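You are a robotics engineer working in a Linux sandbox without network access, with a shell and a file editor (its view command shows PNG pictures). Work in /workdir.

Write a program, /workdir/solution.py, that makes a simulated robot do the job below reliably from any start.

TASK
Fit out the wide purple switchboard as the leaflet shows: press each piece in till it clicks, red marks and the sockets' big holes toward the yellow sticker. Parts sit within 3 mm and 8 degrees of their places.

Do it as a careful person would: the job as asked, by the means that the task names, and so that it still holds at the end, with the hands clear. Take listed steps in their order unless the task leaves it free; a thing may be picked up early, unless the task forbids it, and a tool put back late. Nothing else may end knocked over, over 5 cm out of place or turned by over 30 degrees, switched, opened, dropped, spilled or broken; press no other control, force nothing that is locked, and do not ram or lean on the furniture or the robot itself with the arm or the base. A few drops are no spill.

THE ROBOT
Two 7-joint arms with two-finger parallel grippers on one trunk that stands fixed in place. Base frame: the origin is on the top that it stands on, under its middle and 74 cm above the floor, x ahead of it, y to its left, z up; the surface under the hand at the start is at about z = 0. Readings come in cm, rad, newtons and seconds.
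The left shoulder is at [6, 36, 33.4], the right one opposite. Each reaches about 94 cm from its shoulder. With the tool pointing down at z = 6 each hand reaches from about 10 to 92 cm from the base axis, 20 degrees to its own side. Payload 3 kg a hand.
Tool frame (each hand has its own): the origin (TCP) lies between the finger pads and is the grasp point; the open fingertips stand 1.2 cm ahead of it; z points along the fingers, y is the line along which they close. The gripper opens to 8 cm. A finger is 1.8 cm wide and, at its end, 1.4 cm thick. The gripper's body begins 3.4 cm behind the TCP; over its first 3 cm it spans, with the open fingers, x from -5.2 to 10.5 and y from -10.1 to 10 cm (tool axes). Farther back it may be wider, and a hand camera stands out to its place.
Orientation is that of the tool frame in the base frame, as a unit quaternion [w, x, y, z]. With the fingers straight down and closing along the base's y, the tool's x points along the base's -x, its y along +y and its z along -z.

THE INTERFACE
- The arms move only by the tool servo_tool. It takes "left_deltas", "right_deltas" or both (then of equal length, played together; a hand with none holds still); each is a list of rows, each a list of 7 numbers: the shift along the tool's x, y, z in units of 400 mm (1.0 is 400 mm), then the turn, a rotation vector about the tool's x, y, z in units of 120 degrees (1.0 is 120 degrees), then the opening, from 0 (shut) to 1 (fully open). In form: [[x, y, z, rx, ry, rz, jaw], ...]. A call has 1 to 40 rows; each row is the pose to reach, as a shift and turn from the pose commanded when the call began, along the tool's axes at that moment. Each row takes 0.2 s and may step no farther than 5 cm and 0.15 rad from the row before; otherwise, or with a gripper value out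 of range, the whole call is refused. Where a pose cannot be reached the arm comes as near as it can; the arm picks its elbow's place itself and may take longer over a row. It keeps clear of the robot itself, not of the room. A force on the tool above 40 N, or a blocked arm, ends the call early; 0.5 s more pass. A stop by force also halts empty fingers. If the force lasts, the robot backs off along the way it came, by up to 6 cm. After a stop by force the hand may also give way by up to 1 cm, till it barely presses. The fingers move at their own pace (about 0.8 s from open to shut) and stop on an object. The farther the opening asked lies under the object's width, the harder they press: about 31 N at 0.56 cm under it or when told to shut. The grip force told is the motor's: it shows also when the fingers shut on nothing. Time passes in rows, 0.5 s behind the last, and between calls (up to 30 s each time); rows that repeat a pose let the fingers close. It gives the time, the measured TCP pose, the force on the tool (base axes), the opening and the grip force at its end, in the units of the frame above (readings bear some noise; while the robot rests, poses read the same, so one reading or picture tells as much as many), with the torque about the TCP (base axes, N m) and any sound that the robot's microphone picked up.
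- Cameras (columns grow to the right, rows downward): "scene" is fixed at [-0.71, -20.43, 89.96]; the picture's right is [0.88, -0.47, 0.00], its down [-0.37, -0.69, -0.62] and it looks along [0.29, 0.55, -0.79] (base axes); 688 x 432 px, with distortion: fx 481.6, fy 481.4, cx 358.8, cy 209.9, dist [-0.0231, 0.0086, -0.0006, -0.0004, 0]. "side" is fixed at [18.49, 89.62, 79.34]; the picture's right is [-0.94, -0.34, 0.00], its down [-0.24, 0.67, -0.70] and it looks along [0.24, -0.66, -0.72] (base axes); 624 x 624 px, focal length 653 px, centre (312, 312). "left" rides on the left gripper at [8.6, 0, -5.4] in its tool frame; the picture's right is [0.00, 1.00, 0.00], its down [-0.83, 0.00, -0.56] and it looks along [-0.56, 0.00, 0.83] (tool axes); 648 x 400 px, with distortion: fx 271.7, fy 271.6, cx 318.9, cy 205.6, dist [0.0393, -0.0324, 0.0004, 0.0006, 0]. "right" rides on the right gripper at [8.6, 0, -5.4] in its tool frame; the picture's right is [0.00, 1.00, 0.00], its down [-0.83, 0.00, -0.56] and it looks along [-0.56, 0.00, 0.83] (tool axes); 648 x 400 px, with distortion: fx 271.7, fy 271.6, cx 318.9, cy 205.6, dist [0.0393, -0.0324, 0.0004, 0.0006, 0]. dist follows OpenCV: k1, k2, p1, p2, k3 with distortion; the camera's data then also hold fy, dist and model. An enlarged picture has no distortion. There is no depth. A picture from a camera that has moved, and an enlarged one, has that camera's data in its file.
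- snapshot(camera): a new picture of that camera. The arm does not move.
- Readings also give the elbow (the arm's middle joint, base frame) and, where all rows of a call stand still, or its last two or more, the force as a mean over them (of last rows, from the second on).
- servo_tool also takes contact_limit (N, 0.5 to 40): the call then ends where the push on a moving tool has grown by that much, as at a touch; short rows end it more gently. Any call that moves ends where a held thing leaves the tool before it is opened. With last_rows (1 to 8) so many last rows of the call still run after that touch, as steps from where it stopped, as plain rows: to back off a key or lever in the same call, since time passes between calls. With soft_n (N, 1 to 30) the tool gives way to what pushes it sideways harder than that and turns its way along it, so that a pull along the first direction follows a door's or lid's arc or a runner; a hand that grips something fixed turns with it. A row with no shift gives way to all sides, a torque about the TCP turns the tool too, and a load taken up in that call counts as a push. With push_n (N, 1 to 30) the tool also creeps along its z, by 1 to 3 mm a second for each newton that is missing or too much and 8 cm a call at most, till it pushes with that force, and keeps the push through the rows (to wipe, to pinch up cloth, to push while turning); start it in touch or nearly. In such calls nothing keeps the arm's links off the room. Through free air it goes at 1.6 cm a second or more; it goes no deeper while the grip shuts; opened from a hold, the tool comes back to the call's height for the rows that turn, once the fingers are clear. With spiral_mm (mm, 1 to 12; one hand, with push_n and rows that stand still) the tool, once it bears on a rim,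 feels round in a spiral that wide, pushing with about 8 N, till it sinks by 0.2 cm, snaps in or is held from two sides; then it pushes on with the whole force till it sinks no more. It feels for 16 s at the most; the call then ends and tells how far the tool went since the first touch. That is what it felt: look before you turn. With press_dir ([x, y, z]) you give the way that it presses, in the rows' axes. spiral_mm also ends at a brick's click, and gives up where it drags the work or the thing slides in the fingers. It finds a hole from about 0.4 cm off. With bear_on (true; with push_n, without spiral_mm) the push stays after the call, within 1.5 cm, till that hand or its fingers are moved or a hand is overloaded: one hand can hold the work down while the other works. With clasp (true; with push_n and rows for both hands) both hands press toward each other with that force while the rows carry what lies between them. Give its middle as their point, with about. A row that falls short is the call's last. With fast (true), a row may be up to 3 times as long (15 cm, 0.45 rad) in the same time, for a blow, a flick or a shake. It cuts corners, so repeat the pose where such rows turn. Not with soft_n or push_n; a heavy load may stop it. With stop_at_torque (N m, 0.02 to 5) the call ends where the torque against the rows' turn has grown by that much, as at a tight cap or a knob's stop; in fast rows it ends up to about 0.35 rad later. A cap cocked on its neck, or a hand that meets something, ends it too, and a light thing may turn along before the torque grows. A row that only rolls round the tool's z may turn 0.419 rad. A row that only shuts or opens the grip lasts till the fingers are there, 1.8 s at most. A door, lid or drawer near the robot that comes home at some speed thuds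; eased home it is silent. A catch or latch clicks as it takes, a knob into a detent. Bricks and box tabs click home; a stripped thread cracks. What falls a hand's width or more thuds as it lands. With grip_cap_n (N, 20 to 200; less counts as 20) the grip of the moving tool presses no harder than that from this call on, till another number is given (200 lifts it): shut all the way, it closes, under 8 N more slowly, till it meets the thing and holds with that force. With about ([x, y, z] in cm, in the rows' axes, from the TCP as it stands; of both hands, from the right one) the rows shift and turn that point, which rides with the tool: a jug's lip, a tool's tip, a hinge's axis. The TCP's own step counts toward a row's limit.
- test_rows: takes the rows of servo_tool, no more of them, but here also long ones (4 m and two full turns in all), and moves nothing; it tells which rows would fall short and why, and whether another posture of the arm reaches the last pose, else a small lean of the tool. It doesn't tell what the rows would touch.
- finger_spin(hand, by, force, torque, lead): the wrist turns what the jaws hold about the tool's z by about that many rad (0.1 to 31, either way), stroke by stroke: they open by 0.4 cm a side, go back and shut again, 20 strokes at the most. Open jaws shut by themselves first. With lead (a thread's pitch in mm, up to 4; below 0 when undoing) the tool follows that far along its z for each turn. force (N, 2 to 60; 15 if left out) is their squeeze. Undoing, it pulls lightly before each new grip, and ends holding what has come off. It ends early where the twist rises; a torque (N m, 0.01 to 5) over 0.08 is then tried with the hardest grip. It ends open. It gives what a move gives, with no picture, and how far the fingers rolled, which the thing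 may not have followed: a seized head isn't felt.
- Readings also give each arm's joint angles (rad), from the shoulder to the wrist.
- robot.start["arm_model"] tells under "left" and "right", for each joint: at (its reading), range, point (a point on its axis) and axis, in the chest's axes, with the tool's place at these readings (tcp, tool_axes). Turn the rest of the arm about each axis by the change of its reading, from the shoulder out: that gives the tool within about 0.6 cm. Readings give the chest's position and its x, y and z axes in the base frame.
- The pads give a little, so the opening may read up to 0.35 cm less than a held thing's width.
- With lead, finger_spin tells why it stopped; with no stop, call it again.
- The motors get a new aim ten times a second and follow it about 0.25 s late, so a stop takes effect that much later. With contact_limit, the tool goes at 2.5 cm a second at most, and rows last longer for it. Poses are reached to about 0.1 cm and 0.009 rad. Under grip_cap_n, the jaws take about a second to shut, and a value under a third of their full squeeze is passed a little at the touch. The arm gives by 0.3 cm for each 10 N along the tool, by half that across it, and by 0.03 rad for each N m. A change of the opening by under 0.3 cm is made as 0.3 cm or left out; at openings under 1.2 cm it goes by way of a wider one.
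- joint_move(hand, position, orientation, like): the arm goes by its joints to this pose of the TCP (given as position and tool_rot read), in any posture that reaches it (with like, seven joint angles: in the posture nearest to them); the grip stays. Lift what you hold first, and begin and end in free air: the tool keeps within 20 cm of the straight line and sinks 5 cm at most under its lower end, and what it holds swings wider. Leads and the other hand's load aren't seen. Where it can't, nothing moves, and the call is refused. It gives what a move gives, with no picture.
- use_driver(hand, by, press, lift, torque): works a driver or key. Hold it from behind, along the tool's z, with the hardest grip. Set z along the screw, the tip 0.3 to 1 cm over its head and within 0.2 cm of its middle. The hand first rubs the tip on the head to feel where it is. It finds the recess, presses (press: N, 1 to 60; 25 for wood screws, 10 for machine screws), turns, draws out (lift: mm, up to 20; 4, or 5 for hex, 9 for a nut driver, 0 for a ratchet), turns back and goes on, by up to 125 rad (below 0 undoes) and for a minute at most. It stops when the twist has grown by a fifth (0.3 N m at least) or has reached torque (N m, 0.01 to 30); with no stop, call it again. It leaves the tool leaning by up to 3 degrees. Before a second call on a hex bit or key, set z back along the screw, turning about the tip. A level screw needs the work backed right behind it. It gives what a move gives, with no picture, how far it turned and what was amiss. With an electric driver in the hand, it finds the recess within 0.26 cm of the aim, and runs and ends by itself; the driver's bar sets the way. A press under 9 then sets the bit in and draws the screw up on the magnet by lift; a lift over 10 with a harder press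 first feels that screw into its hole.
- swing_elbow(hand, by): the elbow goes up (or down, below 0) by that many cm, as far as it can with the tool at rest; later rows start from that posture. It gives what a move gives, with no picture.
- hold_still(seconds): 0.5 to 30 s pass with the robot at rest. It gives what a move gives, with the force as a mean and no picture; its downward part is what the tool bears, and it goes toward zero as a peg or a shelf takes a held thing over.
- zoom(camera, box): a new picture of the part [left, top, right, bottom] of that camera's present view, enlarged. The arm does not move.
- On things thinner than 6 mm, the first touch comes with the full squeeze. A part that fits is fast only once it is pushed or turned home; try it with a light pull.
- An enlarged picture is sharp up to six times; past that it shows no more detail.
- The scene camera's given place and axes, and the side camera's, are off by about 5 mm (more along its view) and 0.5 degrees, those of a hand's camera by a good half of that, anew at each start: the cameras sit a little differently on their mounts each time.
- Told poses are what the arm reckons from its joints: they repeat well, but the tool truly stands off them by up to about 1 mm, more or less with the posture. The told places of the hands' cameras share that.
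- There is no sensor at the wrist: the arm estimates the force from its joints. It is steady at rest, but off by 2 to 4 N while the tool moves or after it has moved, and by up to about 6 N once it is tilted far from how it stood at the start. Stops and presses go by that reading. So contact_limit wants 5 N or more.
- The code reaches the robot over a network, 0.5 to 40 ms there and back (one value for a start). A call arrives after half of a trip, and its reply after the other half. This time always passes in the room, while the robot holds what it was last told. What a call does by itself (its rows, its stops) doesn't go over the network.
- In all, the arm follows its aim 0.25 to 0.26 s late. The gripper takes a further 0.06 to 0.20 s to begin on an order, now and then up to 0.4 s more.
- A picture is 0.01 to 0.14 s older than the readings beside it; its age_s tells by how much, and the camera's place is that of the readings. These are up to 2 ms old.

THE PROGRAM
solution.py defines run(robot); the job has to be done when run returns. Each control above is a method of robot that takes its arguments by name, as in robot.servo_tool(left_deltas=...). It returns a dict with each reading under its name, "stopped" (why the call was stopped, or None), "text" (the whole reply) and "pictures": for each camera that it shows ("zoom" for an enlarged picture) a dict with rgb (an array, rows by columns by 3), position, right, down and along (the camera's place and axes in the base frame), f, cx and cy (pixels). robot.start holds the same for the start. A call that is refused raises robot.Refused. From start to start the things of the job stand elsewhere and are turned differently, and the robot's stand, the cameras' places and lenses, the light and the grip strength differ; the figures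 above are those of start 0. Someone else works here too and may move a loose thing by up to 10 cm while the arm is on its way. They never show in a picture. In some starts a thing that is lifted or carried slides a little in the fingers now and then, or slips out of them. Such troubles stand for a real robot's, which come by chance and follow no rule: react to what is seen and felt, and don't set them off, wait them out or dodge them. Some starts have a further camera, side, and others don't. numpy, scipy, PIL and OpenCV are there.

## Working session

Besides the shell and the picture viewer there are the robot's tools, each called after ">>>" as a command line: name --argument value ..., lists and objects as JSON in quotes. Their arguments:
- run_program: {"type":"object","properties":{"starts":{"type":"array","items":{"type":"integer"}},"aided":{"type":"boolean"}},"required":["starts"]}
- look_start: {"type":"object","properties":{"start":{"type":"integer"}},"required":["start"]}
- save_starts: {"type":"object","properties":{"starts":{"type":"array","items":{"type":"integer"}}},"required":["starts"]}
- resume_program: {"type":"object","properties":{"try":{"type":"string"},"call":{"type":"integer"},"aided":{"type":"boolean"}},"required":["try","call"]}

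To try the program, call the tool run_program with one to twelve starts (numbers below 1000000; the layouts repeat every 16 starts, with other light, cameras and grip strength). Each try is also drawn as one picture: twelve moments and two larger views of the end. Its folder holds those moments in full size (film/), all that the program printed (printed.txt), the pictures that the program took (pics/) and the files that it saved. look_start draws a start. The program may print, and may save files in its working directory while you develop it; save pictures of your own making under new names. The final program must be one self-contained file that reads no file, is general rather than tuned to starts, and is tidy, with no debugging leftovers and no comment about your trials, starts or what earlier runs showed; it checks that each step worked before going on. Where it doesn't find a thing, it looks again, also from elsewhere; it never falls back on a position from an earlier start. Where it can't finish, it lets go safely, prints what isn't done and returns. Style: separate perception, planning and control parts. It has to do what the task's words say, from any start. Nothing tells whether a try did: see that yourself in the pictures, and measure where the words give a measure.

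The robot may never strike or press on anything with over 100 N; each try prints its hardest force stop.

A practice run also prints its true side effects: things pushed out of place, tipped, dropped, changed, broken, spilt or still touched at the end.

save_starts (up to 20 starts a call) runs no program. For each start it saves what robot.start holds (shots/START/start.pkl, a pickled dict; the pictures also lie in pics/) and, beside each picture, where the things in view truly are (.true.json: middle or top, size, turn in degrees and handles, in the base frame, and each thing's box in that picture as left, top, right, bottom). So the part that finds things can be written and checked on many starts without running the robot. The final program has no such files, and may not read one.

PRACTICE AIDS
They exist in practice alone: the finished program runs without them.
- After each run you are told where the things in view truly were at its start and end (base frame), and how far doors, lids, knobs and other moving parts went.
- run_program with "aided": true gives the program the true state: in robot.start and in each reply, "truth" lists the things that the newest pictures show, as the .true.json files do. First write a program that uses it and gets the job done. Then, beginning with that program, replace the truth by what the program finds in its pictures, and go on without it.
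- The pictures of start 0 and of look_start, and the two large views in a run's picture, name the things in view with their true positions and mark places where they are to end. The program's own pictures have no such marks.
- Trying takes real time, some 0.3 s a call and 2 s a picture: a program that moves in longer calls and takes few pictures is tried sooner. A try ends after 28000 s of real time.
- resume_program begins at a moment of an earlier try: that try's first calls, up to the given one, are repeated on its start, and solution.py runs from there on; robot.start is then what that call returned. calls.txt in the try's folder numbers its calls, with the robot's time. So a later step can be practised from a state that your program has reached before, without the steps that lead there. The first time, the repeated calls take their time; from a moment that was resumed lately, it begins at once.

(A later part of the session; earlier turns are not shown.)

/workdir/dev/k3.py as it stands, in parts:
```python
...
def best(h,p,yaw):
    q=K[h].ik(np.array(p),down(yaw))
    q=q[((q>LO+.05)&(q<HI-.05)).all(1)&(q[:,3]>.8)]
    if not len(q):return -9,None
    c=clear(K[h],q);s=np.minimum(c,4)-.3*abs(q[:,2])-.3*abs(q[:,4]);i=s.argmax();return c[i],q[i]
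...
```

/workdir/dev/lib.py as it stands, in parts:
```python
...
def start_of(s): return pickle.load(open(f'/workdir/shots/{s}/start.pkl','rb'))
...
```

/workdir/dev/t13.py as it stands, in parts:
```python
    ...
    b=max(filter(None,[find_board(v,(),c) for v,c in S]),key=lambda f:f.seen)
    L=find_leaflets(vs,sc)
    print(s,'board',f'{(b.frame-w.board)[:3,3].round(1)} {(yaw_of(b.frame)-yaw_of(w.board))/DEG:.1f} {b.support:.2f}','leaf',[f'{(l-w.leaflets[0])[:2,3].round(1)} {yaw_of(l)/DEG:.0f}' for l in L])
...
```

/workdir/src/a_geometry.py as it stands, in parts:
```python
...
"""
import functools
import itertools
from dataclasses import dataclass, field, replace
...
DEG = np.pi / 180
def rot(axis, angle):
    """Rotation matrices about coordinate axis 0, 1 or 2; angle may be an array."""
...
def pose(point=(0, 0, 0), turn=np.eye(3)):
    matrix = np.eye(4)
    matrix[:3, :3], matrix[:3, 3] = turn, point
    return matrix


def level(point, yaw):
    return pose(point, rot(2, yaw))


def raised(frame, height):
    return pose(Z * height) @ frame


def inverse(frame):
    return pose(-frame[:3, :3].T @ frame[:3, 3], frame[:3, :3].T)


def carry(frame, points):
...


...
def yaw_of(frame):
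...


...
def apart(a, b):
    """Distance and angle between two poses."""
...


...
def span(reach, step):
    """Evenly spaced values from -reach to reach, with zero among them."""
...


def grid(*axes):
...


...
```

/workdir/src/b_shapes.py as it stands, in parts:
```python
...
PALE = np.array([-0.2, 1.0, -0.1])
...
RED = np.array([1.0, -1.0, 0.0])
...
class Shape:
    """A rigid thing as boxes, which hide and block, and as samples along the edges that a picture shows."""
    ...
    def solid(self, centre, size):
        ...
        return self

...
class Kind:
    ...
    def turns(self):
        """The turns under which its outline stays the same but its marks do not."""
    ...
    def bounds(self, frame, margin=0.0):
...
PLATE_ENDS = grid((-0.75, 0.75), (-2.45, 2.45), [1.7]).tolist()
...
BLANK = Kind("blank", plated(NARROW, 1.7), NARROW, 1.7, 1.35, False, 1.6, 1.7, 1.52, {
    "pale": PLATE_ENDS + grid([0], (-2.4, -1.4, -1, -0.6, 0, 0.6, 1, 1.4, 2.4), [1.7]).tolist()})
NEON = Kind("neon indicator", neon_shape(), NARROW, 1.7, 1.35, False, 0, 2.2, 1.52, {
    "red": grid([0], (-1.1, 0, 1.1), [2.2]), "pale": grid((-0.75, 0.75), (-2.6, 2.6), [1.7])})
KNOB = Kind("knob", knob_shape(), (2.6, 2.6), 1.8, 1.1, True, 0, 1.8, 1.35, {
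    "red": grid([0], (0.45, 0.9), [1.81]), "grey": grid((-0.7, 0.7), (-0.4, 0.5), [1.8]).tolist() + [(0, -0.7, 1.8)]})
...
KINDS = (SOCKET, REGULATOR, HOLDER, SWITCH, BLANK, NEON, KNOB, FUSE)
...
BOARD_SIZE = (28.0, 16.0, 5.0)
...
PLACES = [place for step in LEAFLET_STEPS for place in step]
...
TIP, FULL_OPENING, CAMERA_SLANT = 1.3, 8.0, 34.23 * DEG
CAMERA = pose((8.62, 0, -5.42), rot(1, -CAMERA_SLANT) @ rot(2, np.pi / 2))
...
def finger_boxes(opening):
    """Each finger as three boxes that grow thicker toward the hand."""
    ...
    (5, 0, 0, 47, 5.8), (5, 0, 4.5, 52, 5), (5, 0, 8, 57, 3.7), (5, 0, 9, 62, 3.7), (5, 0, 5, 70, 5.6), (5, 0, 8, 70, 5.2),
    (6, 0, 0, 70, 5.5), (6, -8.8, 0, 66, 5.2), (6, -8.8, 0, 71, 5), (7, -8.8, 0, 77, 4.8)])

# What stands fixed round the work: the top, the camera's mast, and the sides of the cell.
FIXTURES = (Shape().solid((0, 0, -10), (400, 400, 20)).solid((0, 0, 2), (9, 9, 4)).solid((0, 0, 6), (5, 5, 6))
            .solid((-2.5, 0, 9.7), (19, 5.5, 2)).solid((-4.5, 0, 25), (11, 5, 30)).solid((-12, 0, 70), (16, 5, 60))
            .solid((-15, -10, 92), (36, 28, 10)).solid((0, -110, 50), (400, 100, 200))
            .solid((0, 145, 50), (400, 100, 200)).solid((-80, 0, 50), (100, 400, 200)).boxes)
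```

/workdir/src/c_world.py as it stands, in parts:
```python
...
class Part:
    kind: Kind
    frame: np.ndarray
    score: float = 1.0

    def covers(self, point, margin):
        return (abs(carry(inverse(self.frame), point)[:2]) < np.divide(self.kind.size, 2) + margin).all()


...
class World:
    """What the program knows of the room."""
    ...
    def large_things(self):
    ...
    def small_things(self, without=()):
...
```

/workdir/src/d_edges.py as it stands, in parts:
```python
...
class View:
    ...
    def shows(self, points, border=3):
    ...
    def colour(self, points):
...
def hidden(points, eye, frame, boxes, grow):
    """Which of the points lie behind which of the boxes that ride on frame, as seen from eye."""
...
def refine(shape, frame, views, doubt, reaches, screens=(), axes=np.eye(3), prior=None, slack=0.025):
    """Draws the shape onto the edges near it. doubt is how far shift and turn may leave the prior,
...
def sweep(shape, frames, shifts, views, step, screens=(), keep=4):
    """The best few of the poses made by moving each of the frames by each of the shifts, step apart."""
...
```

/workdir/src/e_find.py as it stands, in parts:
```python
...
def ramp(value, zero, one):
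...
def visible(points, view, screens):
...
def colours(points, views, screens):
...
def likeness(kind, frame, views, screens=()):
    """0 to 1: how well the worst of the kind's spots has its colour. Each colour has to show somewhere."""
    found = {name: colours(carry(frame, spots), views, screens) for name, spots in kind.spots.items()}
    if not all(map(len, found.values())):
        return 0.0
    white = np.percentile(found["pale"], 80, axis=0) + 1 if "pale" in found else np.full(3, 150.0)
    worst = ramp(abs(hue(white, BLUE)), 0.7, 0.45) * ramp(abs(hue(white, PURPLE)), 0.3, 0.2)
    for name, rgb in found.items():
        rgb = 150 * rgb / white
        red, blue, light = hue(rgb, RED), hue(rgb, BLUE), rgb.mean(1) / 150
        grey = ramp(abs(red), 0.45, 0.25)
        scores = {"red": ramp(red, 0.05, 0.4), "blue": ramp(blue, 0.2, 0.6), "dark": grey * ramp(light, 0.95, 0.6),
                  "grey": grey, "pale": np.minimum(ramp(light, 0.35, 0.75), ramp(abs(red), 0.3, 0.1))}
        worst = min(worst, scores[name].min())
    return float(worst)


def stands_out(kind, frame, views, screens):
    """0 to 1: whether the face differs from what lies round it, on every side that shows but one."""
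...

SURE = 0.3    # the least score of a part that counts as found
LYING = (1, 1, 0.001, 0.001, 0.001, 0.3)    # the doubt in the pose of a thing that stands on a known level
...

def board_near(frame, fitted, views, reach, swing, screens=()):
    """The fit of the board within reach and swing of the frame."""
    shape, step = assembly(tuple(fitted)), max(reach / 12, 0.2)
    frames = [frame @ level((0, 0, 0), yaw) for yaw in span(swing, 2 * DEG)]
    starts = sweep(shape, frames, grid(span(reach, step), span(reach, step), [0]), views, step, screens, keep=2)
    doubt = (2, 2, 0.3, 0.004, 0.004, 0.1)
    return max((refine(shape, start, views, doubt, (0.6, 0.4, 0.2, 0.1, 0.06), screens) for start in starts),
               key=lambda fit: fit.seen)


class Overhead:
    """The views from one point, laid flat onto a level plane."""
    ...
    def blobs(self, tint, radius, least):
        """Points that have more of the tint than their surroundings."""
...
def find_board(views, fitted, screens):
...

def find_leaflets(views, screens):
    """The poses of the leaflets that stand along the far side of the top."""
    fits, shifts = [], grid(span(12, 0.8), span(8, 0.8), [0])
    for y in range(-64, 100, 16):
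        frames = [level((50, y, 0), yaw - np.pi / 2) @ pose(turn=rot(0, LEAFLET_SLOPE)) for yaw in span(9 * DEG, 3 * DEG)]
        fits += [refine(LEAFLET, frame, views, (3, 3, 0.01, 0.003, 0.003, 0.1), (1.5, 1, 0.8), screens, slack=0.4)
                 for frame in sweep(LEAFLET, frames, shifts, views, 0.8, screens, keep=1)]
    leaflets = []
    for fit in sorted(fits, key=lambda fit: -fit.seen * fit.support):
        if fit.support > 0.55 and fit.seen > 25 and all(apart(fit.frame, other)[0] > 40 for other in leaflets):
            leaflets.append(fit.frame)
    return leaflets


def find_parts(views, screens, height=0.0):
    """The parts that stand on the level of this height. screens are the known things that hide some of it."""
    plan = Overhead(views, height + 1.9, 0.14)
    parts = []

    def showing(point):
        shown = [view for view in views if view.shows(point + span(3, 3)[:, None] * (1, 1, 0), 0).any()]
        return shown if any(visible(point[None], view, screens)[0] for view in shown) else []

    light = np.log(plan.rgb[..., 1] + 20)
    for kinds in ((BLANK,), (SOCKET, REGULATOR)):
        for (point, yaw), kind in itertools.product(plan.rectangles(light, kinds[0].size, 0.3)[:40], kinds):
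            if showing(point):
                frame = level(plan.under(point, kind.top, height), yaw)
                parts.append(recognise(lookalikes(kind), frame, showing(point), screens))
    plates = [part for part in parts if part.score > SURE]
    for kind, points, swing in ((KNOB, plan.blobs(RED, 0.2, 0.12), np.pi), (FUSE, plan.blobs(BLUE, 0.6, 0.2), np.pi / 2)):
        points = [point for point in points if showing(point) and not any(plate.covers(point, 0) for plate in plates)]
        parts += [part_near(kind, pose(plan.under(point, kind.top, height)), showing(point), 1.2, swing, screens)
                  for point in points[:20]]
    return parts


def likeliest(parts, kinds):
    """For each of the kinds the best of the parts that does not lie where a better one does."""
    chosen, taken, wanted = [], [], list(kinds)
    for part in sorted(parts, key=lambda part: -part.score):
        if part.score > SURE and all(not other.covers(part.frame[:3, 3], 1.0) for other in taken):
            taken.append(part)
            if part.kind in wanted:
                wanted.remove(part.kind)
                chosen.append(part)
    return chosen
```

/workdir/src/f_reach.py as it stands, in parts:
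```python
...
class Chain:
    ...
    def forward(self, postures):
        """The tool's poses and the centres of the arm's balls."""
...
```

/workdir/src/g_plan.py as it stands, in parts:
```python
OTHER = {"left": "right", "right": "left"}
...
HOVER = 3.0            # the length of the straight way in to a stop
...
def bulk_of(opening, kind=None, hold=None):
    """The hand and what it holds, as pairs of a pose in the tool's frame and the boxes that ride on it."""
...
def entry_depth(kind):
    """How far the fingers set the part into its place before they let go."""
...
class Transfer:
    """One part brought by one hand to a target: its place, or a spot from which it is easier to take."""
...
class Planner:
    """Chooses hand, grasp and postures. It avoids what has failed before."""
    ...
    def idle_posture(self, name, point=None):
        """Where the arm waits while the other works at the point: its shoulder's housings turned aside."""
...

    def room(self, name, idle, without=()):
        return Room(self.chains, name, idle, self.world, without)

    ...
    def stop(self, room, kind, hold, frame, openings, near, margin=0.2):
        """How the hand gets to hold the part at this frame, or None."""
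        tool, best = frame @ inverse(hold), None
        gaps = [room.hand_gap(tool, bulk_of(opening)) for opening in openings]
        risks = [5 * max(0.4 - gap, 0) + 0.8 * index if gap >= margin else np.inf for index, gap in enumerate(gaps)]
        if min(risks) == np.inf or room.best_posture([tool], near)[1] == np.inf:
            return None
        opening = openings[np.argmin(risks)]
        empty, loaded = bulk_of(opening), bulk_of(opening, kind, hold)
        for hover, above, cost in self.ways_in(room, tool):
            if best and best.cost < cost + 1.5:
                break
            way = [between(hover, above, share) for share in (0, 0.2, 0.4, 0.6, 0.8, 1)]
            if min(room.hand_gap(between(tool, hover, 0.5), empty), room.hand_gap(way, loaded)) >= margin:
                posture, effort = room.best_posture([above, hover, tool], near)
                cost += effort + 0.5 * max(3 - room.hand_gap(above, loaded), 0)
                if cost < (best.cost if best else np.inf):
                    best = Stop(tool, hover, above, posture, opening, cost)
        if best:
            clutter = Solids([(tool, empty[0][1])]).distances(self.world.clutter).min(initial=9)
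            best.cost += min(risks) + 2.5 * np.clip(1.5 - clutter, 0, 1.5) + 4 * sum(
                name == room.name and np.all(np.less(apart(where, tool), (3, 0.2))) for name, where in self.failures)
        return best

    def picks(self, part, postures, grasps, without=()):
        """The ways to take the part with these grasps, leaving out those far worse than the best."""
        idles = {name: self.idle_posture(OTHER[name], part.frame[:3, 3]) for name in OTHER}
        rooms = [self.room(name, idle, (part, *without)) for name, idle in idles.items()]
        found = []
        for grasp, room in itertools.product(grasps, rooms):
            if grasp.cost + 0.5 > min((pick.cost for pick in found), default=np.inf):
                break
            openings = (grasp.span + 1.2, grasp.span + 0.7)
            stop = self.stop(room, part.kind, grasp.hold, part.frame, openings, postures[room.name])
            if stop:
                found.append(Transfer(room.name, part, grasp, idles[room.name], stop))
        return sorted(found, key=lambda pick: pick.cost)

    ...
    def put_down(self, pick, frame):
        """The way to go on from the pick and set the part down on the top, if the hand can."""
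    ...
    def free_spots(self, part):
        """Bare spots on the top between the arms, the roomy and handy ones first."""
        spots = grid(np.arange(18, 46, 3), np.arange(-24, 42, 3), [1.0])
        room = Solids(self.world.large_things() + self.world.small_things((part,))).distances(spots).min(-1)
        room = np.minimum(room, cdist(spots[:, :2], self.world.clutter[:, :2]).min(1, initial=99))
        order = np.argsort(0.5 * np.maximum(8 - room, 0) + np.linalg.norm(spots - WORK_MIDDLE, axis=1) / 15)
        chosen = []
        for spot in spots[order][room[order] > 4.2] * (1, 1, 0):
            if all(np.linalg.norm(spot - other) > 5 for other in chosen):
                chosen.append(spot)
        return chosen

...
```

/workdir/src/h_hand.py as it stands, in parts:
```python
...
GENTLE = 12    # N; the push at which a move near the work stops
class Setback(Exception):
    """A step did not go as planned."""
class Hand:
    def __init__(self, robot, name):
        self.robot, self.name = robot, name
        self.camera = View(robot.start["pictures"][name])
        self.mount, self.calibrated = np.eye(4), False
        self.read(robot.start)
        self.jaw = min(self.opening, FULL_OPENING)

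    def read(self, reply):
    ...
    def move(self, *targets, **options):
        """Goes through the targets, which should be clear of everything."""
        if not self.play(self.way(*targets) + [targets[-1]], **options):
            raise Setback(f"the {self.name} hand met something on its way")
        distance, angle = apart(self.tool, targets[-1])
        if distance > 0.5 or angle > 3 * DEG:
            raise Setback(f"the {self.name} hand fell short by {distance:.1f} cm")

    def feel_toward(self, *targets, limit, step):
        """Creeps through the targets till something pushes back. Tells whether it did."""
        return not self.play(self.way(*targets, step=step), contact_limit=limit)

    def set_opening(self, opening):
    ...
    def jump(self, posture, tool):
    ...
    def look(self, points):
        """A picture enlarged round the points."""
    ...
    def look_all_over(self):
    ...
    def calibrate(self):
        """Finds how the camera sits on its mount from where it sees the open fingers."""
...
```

View /tmp/m.png

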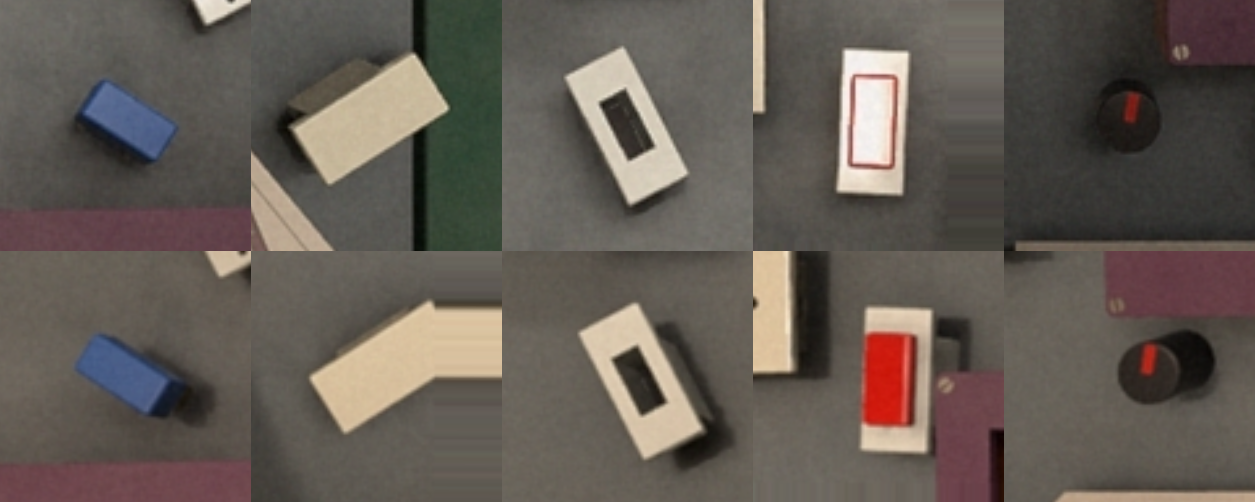

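```bash
cd /workdir; python3 - <<'E'
p='src/b_shapes.py'; s=open(p).read()
s=s.replace('''    "pale": PLATE_ENDS + grid([0], (-2.4, -1.4, -1, -0.6, 0, 0.6, 1, 1.4, 2.4), [1.7]).tolist()})''','''    "pale": PLATE_ENDS + grid([0], span(2.4, 0.1), [1.7]).tolist() + grid(span(1, 0.1), [0], [1.7]).tolist()})''')
s=s.replace('''"red": grid([0], (-1.1, 0, 1.1), [2.2])''','''"red": grid(span(0.9, 0.1), [0], [2.15])''')
open(p,'w').write(s)
p='src/e_find.py'; s=open(p).read()
s=s.replace('''        scores = {"red": ramp(red, 0.05, 0.4), "blue"''','''        marked = ramp(red, 0.1, 0.45)
        scores = {"red": 0.8 * marked.max() + 0.2 * marked.mean(), "blue"''')
s=s.replace("how well the worst of the kind's spots has its colour. Each colour has to show somewhere.","how well the worst of the kind's spots has its colour; of the red ones, which may glare, the best.")
a=s.index('SURE = 0.3'); b=s.index('def board_near')
s=s[:a]+'''SURE, LIKELY = 0.6, 0.3                     # scores of a part that is found, and of one worth a closer look
LYING = (1, 1, 0.001, 0.001, 0.001, 0.3)    # the doubt in the pose of a thing that stands on a known level


def lookalikes(kind):
    """The kinds with the same outline, this one first."""
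    return [kind] + [other for other in KINDS if other is not kind and (other.size, other.top) == (kind.size, kind.top)]


def recognise(kind, frame, views, screens=(), doubt=LYING):
    """The part whose outline is near the frame. Its colours tell whether it is of another kind or turned round."""
    reaches = (0.4, 0.25, 0.15, 0.1)
    frame = refine(kind.shape, frame, views, doubt, reaches, screens).frame
    options = [(other, frame @ turn) for other in lookalikes(kind) for turn in other.turns()]
    looks = [likeness(*option, views, screens) for option in options]
    kind, frame = options[np.argmax(looks) if max(looks) > looks[0] + 0.1 else 0]
    fit = refine(kind.shape, frame, views, doubt, reaches[1:], screens)
    looks = likeness(kind, fit.frame, views, screens) * stands_out(kind, fit.frame, views, screens)
    outline = fit.support * ramp(fit.seen, 8, 20)
    return Part(kind, fit.frame, outline * looks, outline)


def part_near(kind, frame, views, reach, swing, screens=(), doubt=LYING):
    """The part that lies within reach and swing of where one of this kind is expected."""
    step = max(reach / 10, 0.15)
    frames = [frame @ level((0, 0, 0), yaw) for yaw in span(swing, 10 * DEG)]
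    starts = sweep(kind.shape, frames, grid(span(reach, step), span(reach, step), [0]), views, step, screens, keep=3)
    return max((recognise(kind, start, views, screens, doubt) for start in starts), key=lambda part: part.score + part.outline)


def part_in_hand(kind, hold, view, opening):
    """The fit of the held part, which may have slid along the pads or turned between them."""
    tool = view.told @ inverse(CAMERA)
    axes, screens = tool[:3, :3], [(tool, finger_boxes(opening))]
    doubt = (0.5, 0.1, 0.5, 0.03, 0.15, 0.3 if kind is KNOB else 0.03)
    starts = sweep(kind.shape, [tool @ hold], grid(span(0.9, 0.15), [0], span(0.75, 0.15)) @ axes.T, [view], 0.15, screens)
    return max((refine(kind.shape, start, [view], doubt, (0.25, 0.15, 0.08, 0.04, 0.04), screens, axes, tool @ hold)
                for start in starts), key=lambda fit: fit.seen)


'''+s[b:]
s=s.replace('''    doubt = (2, 2, 0.3, 0.004, 0.004, 0.1)
    return max((refine(shape, start, views, doubt, (0.6, 0.4, 0.2, 0.1, 0.06), screens) for start in starts),
               key=lambda fit: fit.seen)
''','''    doubt, reaches = (2, 2, 0.3, 0.008, 0.008, 0.1), [r for r in (0.6, 0.4, 0.2, 0.1, 0.06, 0.04) if r <= 2 * step]
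    return max((refine(shape, start, views, doubt, reaches, screens) for start in starts), key=lambda fit: fit.seen)
''')
s=s.replace("parts.append(recognise(lookalikes(kind), frame,","parts.append(recognise(kind, frame,")
s=s.replace("if part.score > SURE]","if part.score > LIKELY]").replace("plan.blobs(RED, 0.2, 0.12), np.pi)","plan.blobs(RED, 0.2, 0.12), 0)")
s=s.replace("if part.score > SURE and all(","if part.score > LIKELY and all(")
s=s.replace('''        if fit.support > 0.55 and fit.seen > 25 and all(apart(fit.frame, other)[0] > 40 for other in leaflets):
            leaflets.append(fit.frame)
''','''        if fit.support > 0.55 and fit.seen > 25 and all(apart(fit.frame, other)[0] > 40 for other in leaflets):
            margin = carry(fit.frame, grid(span(20, 1), [0.9], [0]))
            sheet, ground = (colours(points, views, screens) for points in (margin, margin * (1, 1, 0) - 3 * X))
            if len(sheet) and len(ground) and np.percentile(sheet @ PALE, 25) > 1.2 * np.median(ground @ PALE):
                leaflets.append(fit.frame)
''')
s+='''

def find_clutter(views, screens, world):
    """Points where the strongly coloured things of other jobs may stand: no view shows the bare top behind them."""
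    points = grid(np.arange(0, 68), np.arange(-45, 80), (2.5, 4, 5.5))
    known = screens + world.large_things() + world.small_things()
    around = carry(world.board, grid(span(20, 2), span(14, 2), [-BOARD_SIZE[2]]))
    top = np.median(colours(around, views, known), axis=0) + 1
    coloured, bare = np.zeros((2, len(points)), bool)
    for view in views:
        index = np.flatnonzero(view.shows(points) & ~bare)
        if len(index):
            rgb = view.colour(points[index]) / top
            strong = (np.ptp(rgb, axis=1) > 0.6 * rgb.mean(1) + 0.05) & (rgb[:, 1] < rgb.max(1))
            index, strong = (values[visible(points[index], view, screens)] for values in (index, strong))
            bare[index[~strong]] = True
            index = index[strong]
            behind = view.eye + (points[index] - view.eye) * view.eye[2] / (view.eye[2] - points[index, 2:])
            explained = [hidden(behind, view.eye, frame, boxes, 1.2).any(1) for frame, boxes in known]
            coloured[index[~np.any(explained, axis=0)]] = True
    return points[coloured & ~bare]
'''
open(p,'w').write(s)
p='src/c_world.py'; s=open(p).read()
s=s.replace('''    score: float = 1.0
''','''    score: float = 1.0      # how well its outline and colours were seen
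    outline: float = 1.0    # how well its outline alone was
''')
open(p,'w').write(s)
p='src/g_plan.py'; s=open(p).read()
s=s.replace('''        spots = grid(np.arange(18, 46, 3), np.arange(-24, 42, 3), [1.0])
''','''        spots = grid(np.arange(18, 46, 3), span(33, 3), [1.0])
        spots = spots[abs(spots[:, 1] - self.world.board[1, 3]) < 32]
''').replace("2.5 * np.clip(1.5 - clutter, 0, 1.5)","6 * np.clip(1.2 - clutter, 0, 1.2)")
s=s.replace('''    def picks(self, part, postures, grasps, without=()):''','''    def pick(self, room, idle, part, grasp, near):
        stop = self.stop(room, part.kind, grasp.hold, part.frame, (grasp.span + 1.2, grasp.span + 0.7), near)
        return stop and Transfer(room.name, part, grasp, idle, stop)

    def picks(self, part, postures, grasps, without=()):''')
s=s.replace('''            openings = (grasp.span + 1.2, grasp.span + 0.7)
            stop = self.stop(room, part.kind, grasp.hold, part.frame, openings, postures[room.name])
            if stop:
                found.append(Transfer(room.name, part, grasp, idles[room.name], stop))
''','''            pick = self.pick(room, idles[room.name], part, grasp, postures[room.name])
            if pick:
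                found.append(pick)
''')
s+='''
    def renewed(self, transfer, near):
        """The same transfer for the world as it is now known, or None if it cannot be done any more."""
        room = self.room(transfer.name, transfer.idle, (transfer.part,))
        pick = self.pick(room, transfer.idle, transfer.part, transfer.grasp, near)
        return pick and self.onward(replace(transfer, pick=pick.pick))

    def onward(self, transfer):
        """The transfer with its second half planned anew, or None."""
        if transfer.place:
            return min(self.set_in(transfer, transfer.place), key=lambda way: way.cost, default=None)
        return self.put_down(transfer, transfer.target)

    def aside(self, transfer):
        """The best way to put the held part down anywhere, or None."""
        frames = [level(spot, yaw) for spot in self.free_spots(transfer.part)[:6] for yaw in np.arange(8) * np.pi / 4]
        ways = (self.put_down(replace(transfer, place=None), frame) for frame in frames)
        return min(filter(None, ways), key=lambda way: way.cost, default=None)
'''
open(p,'w').write(s)
E
cat > src/i_job.py <<'E'


# ======================================================================================================
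# Control: the job
# ======================================================================================================

VIEWPOINTS = np.array([(32, -6, 52), (32, 42, 52), (43, 18, 50), (43, 54, 50), (43, -18, 50), (22, 14, 50),
                       (22, 58, 52), (22, -16, 52)], float)
CLEARANCE = 0.5       # between a part and the rim while it is lined up
CATCH = 0.15          # how far above its seat a part rests before it clicks
PRESSES = (28, 33, 37)
ATTEMPTS = 8


class Lost(Setback):
    """The room is not as the program knows it."""


class Job:
    def __init__(self, robot):
        self.robot = robot
        self.hands = {name: Hand(robot, name) for name in OTHER}
        self.world = World()
        self.planner = Planner(robot.start, self.world)
        self.working = "right"
        self.surveys = 0

    def postures(self):
        return {name: hand.posture for name, hand in self.hands.items()}

    def open_places(self):
        return [place for place in PLACES if place not in self.world.fitted]

    # ---- Getting about

    def travel(self, hand, goal, transfer=None):
        """Brings the arm to the posture; transfer is that of the part it holds."""
        held = (transfer.part.kind, transfer.grasp.held) if transfer else ()
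        room = self.planner.room(hand.name, self.hands[OTHER[hand.name]].posture, [transfer.part] if transfer else ())
        for refusals in range(5):
            if abs(hand.posture - goal).max() < 0.12:
                return
            paths = room.paths(hand.posture, goal, bulk_of(hand.opening, *held))
            path = next(itertools.islice(paths, refusals, None), None)
            if path is None:
                break
            with contextlib.suppress(self.robot.Refused):
                for posture in path:
                    hand.jump(posture, room.chain.forward(posture)[0][0])
                return
        raise Setback(f"the {hand.name} arm finds no free way")

    def take_up_position(self, name, posture, idle):
        self.travel(self.hands[OTHER[name]], idle)
        self.travel(self.hands[name], posture)
        self.working = name
        return self.hands[name]

    def rise(self):
        """Lifts both hands from where they start to above everything on the top."""
        for hand in self.hands.values():
            lifted = raised(hand.tool, 3)
            hand.jaw = FULL_OPENING
            hand.move(lifted, pose(np.clip(lifted[:3, 3], (-np.inf, -np.inf, 42), (48, np.inf, np.inf)), lifted[:3, :3]))
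            hand.calibrate()

    # ---- Looking

    def look_down_from(self, point):
        """Views of the top and the fingers in them, or None if no hand gets there."""
        viewpoint = self.planner.viewpoint(point, self.postures())
        if viewpoint is None:
            return None
        hand = self.take_up_position(*viewpoint)
        if hand.jaw < FULL_OPENING:
            hand.set_opening(FULL_OPENING)
        if not hand.calibrated:
            hand.calibrate()
        return hand.look_all_over(), hand.fingers()

    def survey(self):
        """Finds the board, the leaflets and the loose parts, from as many points as that takes."""
        world, sights, parts, searched = self.world, [], [], 0
        wanted = [place.kind for place in self.open_places()]
        self.surveys += 1
        for point in VIEWPOINTS + 2 * (self.surveys > 1) * rot(2, 2.4 * self.surveys)[:, 0]:
            with contextlib.suppress(Setback):
                sights += filter(None, [self.look_down_from(point)])
            if len(sights) < 2 or not (searched or self.find_large_things(sights)):
                continue
            for views, fingers in sights[searched:]:
                screens = [fingers, *self.planner.fixed_things(), *world.large_things()]
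                parts += find_parts(views, screens) + find_parts_on_board(views, fingers, world)
            searched = len(sights)
            world.loose = likeliest(parts, wanted)
            if sum(part.score > SURE for part in world.loose) == len(wanted):
                break
        if not searched:
            raise Lost("the switchboard and its leaflet are not to be seen")
        world.clutter = find_clutter(sights, self.planner.fixed_things(), world)

    def find_large_things(self, sights):
        fits = [find_board(views, self.world.fitted, [fingers]) for views, fingers in sights]
        board = max(filter(None, fits), key=lambda fit: fit.seen, default=None)
        leaflets = find_leaflets(sights)
        if board and leaflets:
            self.world.board, self.world.leaflets = on_the_top(board.frame), leaflets
        return bool(board and leaflets)

    def review(self, hand, part):
        """Looks closely at the part and what lies round it, and notes where they are."""
        world = self.world
        views = [hand.look(part.kind.bounds(part.frame, 5))]
        screens = [hand.fingers(), *world.large_things()]
        seen = part_near(part.kind, part.frame, views, 2, 20 * DEG, screens)
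        if seen.outline < 0.6:
            world.loose.remove(part)
            raise Lost(f"the {part.kind.name} is not where it was")
        if seen.kind is not part.kind:
            raise Lost(f"a {seen.kind.name} was taken for a {part.kind.name}")
        part.frame = seen.frame
        for other in world.loose:
            if other is not part and views[0].shows(other.frame[:3, 3]):
                seen = part_near(other.kind, other.frame, views, 1, 0, screens)
                if seen.kind is other.kind and seen.score > LIKELY:
                    other.frame = seen.frame

    def sight_board(self, view, screens, reach=0.6, swing=0.0):
        fit = board_near(self.world.board, self.world.fitted, [view], reach, swing, screens)
        found = fit.support > 0.45 and fit.seen > 25
        if found:
            self.world.board = fit.frame
        return found

    def sight_held(self, hand, kind, hold, around):
        """How the part sits in the fingers, from a picture that also takes in these points, with that picture."""
        view = hand.look(np.r_[kind.bounds(hand.tool @ hold, 1), around])
        fit = part_in_hand(kind, hold, view, hand.opening)
        if fit.support < 0.45:
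            raise Setback(f"the {kind.name} does not sit in the fingers as it should")
        return inverse(hand.tool) @ fit.frame, view, [hand.fingers(), (fit.frame, kind.shape.boxes)]

    # ---- Moving a part

    def come_in(self, hand, stop, end, limit=GENTLE):
        """Goes from above the stop to the pose end. Tells whether the hand met something."""
        hand.way_out = [stop.hover, stop.above]
        if hand.feel_toward(stop.above, stop.hover, limit=GENTLE, step=0.5):
            raise Lost(f"something is in the way of the {hand.name} hand")
        return hand.feel_toward(end, limit=limit, step=0.3)

    def take(self, transfer):
        """Picks the part up. Gives the transfer as it stands after a close look."""
        hand, part = self.take_up_position(transfer.name, transfer.pick.posture, transfer.idle), transfer.part
        self.review(hand, part)
        transfer = self.planner.renewed(transfer, hand.posture)
        if transfer is None:
            raise Setback(f"the {part.kind.name} has to be taken in another way")
        pick, grasp = transfer.pick, transfer.grasp
        if abs(hand.posture - pick.posture).max() > 0.6:
            self.travel(hand, pick.posture)
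        hand.set_opening(pick.opening)
        if self.come_in(hand, pick, pick.tool):
            raise Lost(f"the fingers met something beside the {part.kind.name}")
        hand.check_at(pick.tool)
        hand.set_opening(0)
        if not grasp.width - 0.45 < hand.opening < grasp.span + 0.25:
            hand.set_opening(pick.opening)
            raise Lost(f"the fingers did not close on the {part.kind.name}")
        return transfer

    def set_down(self, hand, transfer):
        drop = transfer.drop
        self.travel(hand, drop.posture, transfer)
        self.come_in(hand, drop, raised(drop.tool, -0.1), limit=7)
        if hand.tool[2, 3] > drop.tool[2, 3] + 1:
            raise Lost("the spot for the part is not bare")
        transfer.part.frame = transfer.target
        hand.set_opening(drop.opening)
        hand.withdraw()

    def bring_to_board(self, hand, transfer):
        """Carries the part to above its place. Gives the transfer for the board as found, and the hold."""
        kind, hold = transfer.part.kind, transfer.grasp.held
        for _ in range(3):
            self.travel(hand, transfer.drop.posture, transfer)
            planned = self.world.board
            hold, view, screens = self.sight_held(hand, kind, hold, carry(planned, grid((-14, 14), (-8, 8), [0])))
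            if not (self.sight_board(view, screens, 1.5, 2 * DEG) or self.sight_board(view, screens, 11, 20 * DEG)):
                raise Lost("the switchboard is not where it was")
            if np.all(np.less(apart(planned, self.world.board), (1.5, 4 * DEG))):
                return transfer, hold
            transfer = self.planner.onward(transfer)
            if transfer is None:
                break
        raise Lost("the switchboard has moved")

    def set_in(self, hand, transfer, hold):
        """Lines the part up with its place and lowers it into it."""
        kind, entry = transfer.part.kind, entry_depth(transfer.part.kind)

        def tool_for(height, offset=(0, 0)):
            return self.world.board @ pose((*offset, height)) @ transfer.target @ inverse(hold)

        def sight():
            around = carry(self.world.board, grid((-4.5, 4.5), (-4.5, 4.5), [0]) + (*transfer.place.point[:2], 0))
            new_hold, view, screens = self.sight_held(hand, kind, hold, around)
            if not self.sight_board(view, screens):
                raise Lost("the switchboard is not where it was")
            return new_hold

        stop = replace(transfer.drop, hover=tool_for(kind.sink + HOVER))
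        if self.come_in(hand, stop, tool_for(kind.sink + CLEARANCE + 0.2)):
            raise Lost(f"the {kind.name} met something above its place")
        offsets = [(0, 0), (0, 0), (0.12, 0), (-0.12, 0), (0, 0.12), (0, -0.12)]
        for _ in range(12):
            hold = sight()
            lined_up = tool_for(kind.sink + CLEARANCE, offsets[0])
            if not np.all(np.less(apart(hand.tool, lined_up), (0.45, 2.5 * DEG))):
                hand.feel_toward(lined_up, limit=GENTLE, step=0.3)
                continue
            hand.feel_toward(lined_up, lined_up, tool_for(kind.sink - entry, offsets.pop(0)), limit=7, step=0.15)
            hold = sight()
            if (inverse(self.world.board @ transfer.target) @ hand.tool @ hold)[2, 3] < kind.sink - 0.13:
                return hold
            if not offsets:
                break
            hand.move(raised(hand.tool, CLEARANCE))
        raise Setback(f"the {kind.name} does not go into its place")

    def height_in_place(self, hand, transfer):
        """How far above its seat the part stands in its place."""
        kind, seat = transfer.part.kind, self.world.board @ transfer.target
        view = hand.look(kind.bounds(seat, 2.5))
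        if not self.sight_board(view, [hand.fingers(), (raised(seat, 0.3), kind.shape.boxes)]):
            raise Lost("the switchboard is not where it was")
        seat = self.world.board @ transfer.target
        fit = part_in_place(kind, seat, view, [hand.fingers(), *self.world.large_things()])
        error = inverse(seat) @ fit.frame
        if fit.support < 0.45 or np.linalg.norm(error[:2, 3]) > 0.3 or abs(yaw_of(error)) > 7 * DEG:
            raise Lost(f"the {kind.name} does not stand in its place")
        return error[2, 3]

    def press_home(self, hand, transfer):
        """Lets the part go and presses on it with the fingertips till it clicks."""
        kind, upright = transfer.part.kind, inverse(transfer.grasp.held)[:3, :3]

        def tool_for(height):
            return self.world.board @ transfer.target @ pose(Z * (kind.crown + TIP + height), upright)

        hand.set_opening(transfer.drop.opening)
        hand.move(raised(hand.tool, 1.8))
        height = self.height_in_place(hand, transfer)
        for force in PRESSES:
            hand.set_opening(kind.straddle)
            hand.feel_toward(tool_for(height + 1), tool_for(height + 0.25), limit=GENTLE, step=0.4)
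            hand.feel_toward(tool_for(-0.4 - force / 30), limit=force, step=0.08)
            clicked = "snap" in hand.heard or "click" in hand.heard
            hand.jaw = transfer.drop.opening
            hand.move(tool_for(2.3))
            height = self.height_in_place(hand, transfer)
            if height < (0.12 if clicked else 0.05):
                return
        raise Setback(f"the {kind.name} does not click home")

    def carry_out(self, transfer):
        hand = self.hands[transfer.name]
        try:
            transfer = self.take(transfer)
            hand.withdraw()
            if transfer.place:
                transfer, hold = self.bring_to_board(hand, transfer)
                self.set_in(hand, transfer, hold)
                self.press_home(hand, transfer)
                self.world.loose.remove(transfer.part)
                self.world.fitted.append(transfer.place)
                hand.withdraw()
            else:
                self.set_down(hand, transfer)
        except Setback:
            self.planner.failures.append((transfer.name, transfer.pick.tool))
            self.free_hand(hand, transfer)
            raise

    def free_hand(self, hand, transfer):
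        """Backs out of whatever the hand was doing and puts down what it holds."""
        for _ in range(3):
            with contextlib.suppress(Setback):
                hand.withdraw()
                way = hand.holds() and self.planner.aside(transfer)
                if way:
                    self.set_down(hand, way)
                if not hand.holds():
                    return

    # ---- The whole

    def fill(self, place):
        setbacks = 0
        for _ in range(3 * ATTEMPTS):
            try:
                transfer = self.planner.transfer(place, self.postures(), self.working)
                if transfer is None:
                    raise Lost(f"no {place.kind.name} is to be seen where it can be taken")
                self.carry_out(transfer)
            except Setback as setback:
                print(f"Setback: {setback}.")
                setbacks += 1
                if setbacks == ATTEMPTS or any(hand.holds() for hand in self.hands.values()):
                    raise
                if isinstance(setback, Lost):
                    self.survey()
            if place in self.world.fitted:
                return
        raise Setback(f"the {place.kind.name} cannot be brought to its place")

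    def do(self):
        self.rise()
        self.survey()
        for place in PLACES:
            self.fill(place)

    def clear_hands(self):
        for name, hand in self.hands.items():
            with contextlib.suppress(Setback):
                hand.withdraw()
                self.travel(hand, self.planner.idle_posture(name))


def run(robot):
    job = Job(robot)
    try:
        job.do()
    except (Setback, robot.Refused) as trouble:
        print(f"Stopping: {trouble}.")
    job.clear_hands()
    missing = [place.kind.name for place in job.open_places()]
    print("Not fitted: " + ", ".join(missing) + "." if missing else "All parts are fitted.")
E
python3 - <<'E'
p='/workdir/src/h_hand.py'; s=open(p).read()
s=s.replace('''        distance, angle = apart(self.tool, targets[-1])
        if distance > 0.5''','''        self.check_at(targets[-1])

    def check_at(self, target):
        distance, angle = apart(self.tool, target)
        if distance > 0.5''')
s=s.replace('''    def feel_toward(''','''    def withdraw(self):
        """Goes back out the way that it came in."""
        way = [target for target in self.way_out if target[2, 3] > self.tool[2, 3] + 0.3]
        if way:
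            self.move(*way)
        self.way_out = []

    def holds(self):
        return self.jaw == 0 and self.opening > 0.6

    def feel_toward(''')
s=s.replace("        self.read(robot.start)\n","        self.way_out = []\n        self.read(robot.start)\n")
open(p,'w').write(s)
p='/workdir/src/a_geometry.py'; s=open(p).read()
s=s.replace("import functools\n","import contextlib\nimport functools\n"); open(p,'w').write(s)
p='/workdir/src/g_plan.py'; s=open(p).read()
s=s.replace('''    def room(self, name, idle''','''    def fixed_things(self):
        return [(np.eye(4), FIXTURES[1:4])] + [(pose(chain.shoulder), FOOT) for chain in self.chains.values()]

    def room(self, name, idle''')
open(p,'w').write(s)
p='/workdir/src/b_shapes.py'; s=open(p).read()
s=s.replace('''# What stands fixed''','''FOOT = Shape().solid((-3, 0, -21), (20, 14, 25)).boxes

# What stands fixed''').replace("(7, -8.8, 0, 77, 4.8)])\n\n","(7, -8.8, 0, 77, 4.8)])\n")
open(p,'w').write(s)
p='/workdir/src/e_find.py'; s=open(p).read()
s=s.replace('''def board_near(''','''def part_in_place(kind, seat, view, screens):
    """The fit of a part that stands in its place, however deep."""
    doubt = (0.05, 0.05, 1, 0.03, 0.03, 0.2 if kind is KNOB else 0.03)
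    starts = sweep(kind.shape, [seat], np.arange(-0.1, kind.sink, 0.1)[:, None] * Z, [view], 0.1, screens, keep=2)
    return max((refine(kind.shape, start, [view], doubt, (0.2, 0.12, 0.08, 0.04, 0.04), screens) for start in starts),
               key=lambda fit: fit.seen)


def on_the_top(board):
    return level((*board[:2, 3], BOARD_SIZE[2]), yaw_of(board))


def board_near(''')
s=s.replace('''def find_leaflets(views, screens):
    """The poses of the leaflets that stand along the far side of the top."""
''','''def find_leaflets(sights):
    """The poses of the leaflets that stand along the far side of the top."""
    views, screens = [view for views, _ in sights for view in views], [fingers for _, fingers in sights]
''')
s=s.replace('''def likeliest(''','''def find_parts_on_board(views, fingers, world):
    return []


def likeliest(''')
s=s.replace('''def find_clutter(views, screens, world):''','''def find_clutter(sights, fixed, world):''').replace('''    known = screens + world.large_things()''','''    views, screens = [view for views, _ in sights for view in views], [fingers for _, fingers in sights]
    known = fixed + screens + world.large_things()''')
open(p,'w').write(s)
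E
cd dev; python3 - <<'E'
s=open('t13.py').read()
s=s.replace("L=find_leaflets(vs,sc)","L=find_leaflets([(v,c[0]) for v,c in S])")
s+='''    W=World(on_the_top(b.frame),L,ch); C=find_clutter([(v,c[0]) for v,c in S],Planner(start_of(0),W).fixed_things(),W)
    im=Overhead(S[0][0],0,.25).rgb; im2=Overhead(S[1][0],0,.25).rgb; im[:,250:]=im2[:,250:]; im=im[...,::-1].astype(np.uint8).copy()
    for c in C: cv2.circle(im,(int((c[1]+45)*4),int((c[0]+8)*4)),1,{2.5:(255,255,0),4:(0,255,0),5.5:(255,0,255)}[c[2]],-1)
    cv2.imwrite(f'/tmp/cl{s}.png',im)
'''
open('t13.py','w').write(s)
E
export OMP_NUM_THREADS=1; python3 t13.py 17 19 25 >/tmp/a & python3 t13.py 26 28 30 > /tmp/b; wait; cat /tmp/a /tmp/b; python3 mont.py /tmp/m.png 3 /tmp/cl{17,19,25,26,28,30}.png
```

```text
17 board [ 0.3 -0.3  0.1] 0.4 0.98 leaf ['[ 0.  -0.6] -89', '[  3.6 -62.1] -90', '[ 3.4 90.4] -89']
     fu:0.95 bl:0.83 so:1.00 so:0.98 sw:0.94 sw:0.94 sw:0.99 sw:1.00 sw:1.00 re:1.00 fu:1.00 ne:1.00 kn:1.00 FP [('blank', [47.0, -12.0], 0.32), ('fuse', [23.0, -30.0], 0.27), ('fuse', [21.0, -31.0], 0.29), ('blank', [44.0, 69.0], 0.43), ('knob', [33.0, 70.0], 0.25), ('knob', [35.0, 75.0], 0.38), ('knob', [35.0, 71.0], 0.27)] t 26
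19 board [-0.1  0.  -0.1] -0.4 0.99 leaf ['[  1.6 -64.8] -90', '[  0.1 -13.6] -90']
     fu:0.59 bl:0.78 so:1.00 socket:NONE[ 53.4 -15.2] sw:0.91 sw:0.94 sw:0.95 sw:0.95 sw:0.92 re:1.00 fu:0.86 ne:0.62 kn:0.97 FP [('knob', [57.0, 36.0], 0.42), ('fuse', [28.0, -25.0], 0.3), ('knob', [65.0, 22.0], 0.45), ('knob', [59.0, 32.0], 0.45), ('knob', [57.0, 26.0], 0.36), ('knob', [55.0, 63.0], 0.54)] t 24
25 board [-0.1  0.  -0.1] 0.1 0.97 leaf ['[ 0.2 -0.2] -90', '[  2.5 -63.7] -90', '[ 1.5 87.5] -92']
     fu:0.93 bl:1.00 so:0.99 so:1.00 sw:0.99 sw:0.96 sw:0.94 sw:0.98 sw:0.93 re:1.00 fu:0.88 ne:0.86 kn:0.99 FP [('blank', [53.0, -12.0], 0.38), ('fuse', [27.0, -29.0], 0.38), ('knob', [37.0, 80.0], 0.25), ('knob', [39.0, 79.0], 0.29)] t 25
26 board [-0.1 -0.1 -0.3] -0.1 0.94 leaf ['[0.1 0.1] -90', '[  1.6 -64.6] -90']
     fu:0.91 bl:1.00 so:1.00 so:1.00 sw:0.99 sw:0.88 sw:0.96 sw:1.00 sw:0.99 re:0.98 fu:1.00 ne:0.88 kn:0.94 FP [('knob', [24.0, -41.0], 0.29), ('fuse', [27.0, -15.0], 0.32)] t 25
28 board [ 0.3 -0.  -0.3] -0.0 0.97 leaf ['[ 0.3 -0.1] -91', '[  1.8 -65.5] -90', '[ 1.2 84.1] -92']
     fu:0.92 bl:1.00 so:0.98 so:0.99 sw:1.00 sw:0.88 sw:0.99 sw:0.93 sw:0.98 re:0.87 fu:1.00 ne:0.88 kn:1.00 FP [('blank', [48.0, -8.0], 0.34), ('fuse', [23.0, -29.0], 0.39), ('fuse', [22.0, -31.0], 0.48), ('knob', [33.0, 70.0], 0.25), ('knob', [35.0, 71.0], 0.25), ('knob', [34.0, 71.0], 0.28)] t 25
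30 board [-0.4 -0.3 -0.1] -0.2 0.97 leaf ['[-0.2 -0.4] -90', '[  1.4 -59.1] -90', '[ 1.  90.6] -90']
     fu:0.90 bl:1.00 so:1.00 so:1.00 sw:0.95 sw:0.95 sw:0.98 sw:0.97 sw:0.99 re:0.97 fu:1.00 ne:1.00 kn:0.97d0.7 FP [('blank', [48.0, -9.0], 0.34), ('fuse', [22.0, -30.0], 0.36), ('knob', [33.0, 70.0], 0.3), ('knob', [25.0, 24.0], 0.49), ('knob', [42.0, 71.0], 0.31)] t 25
```

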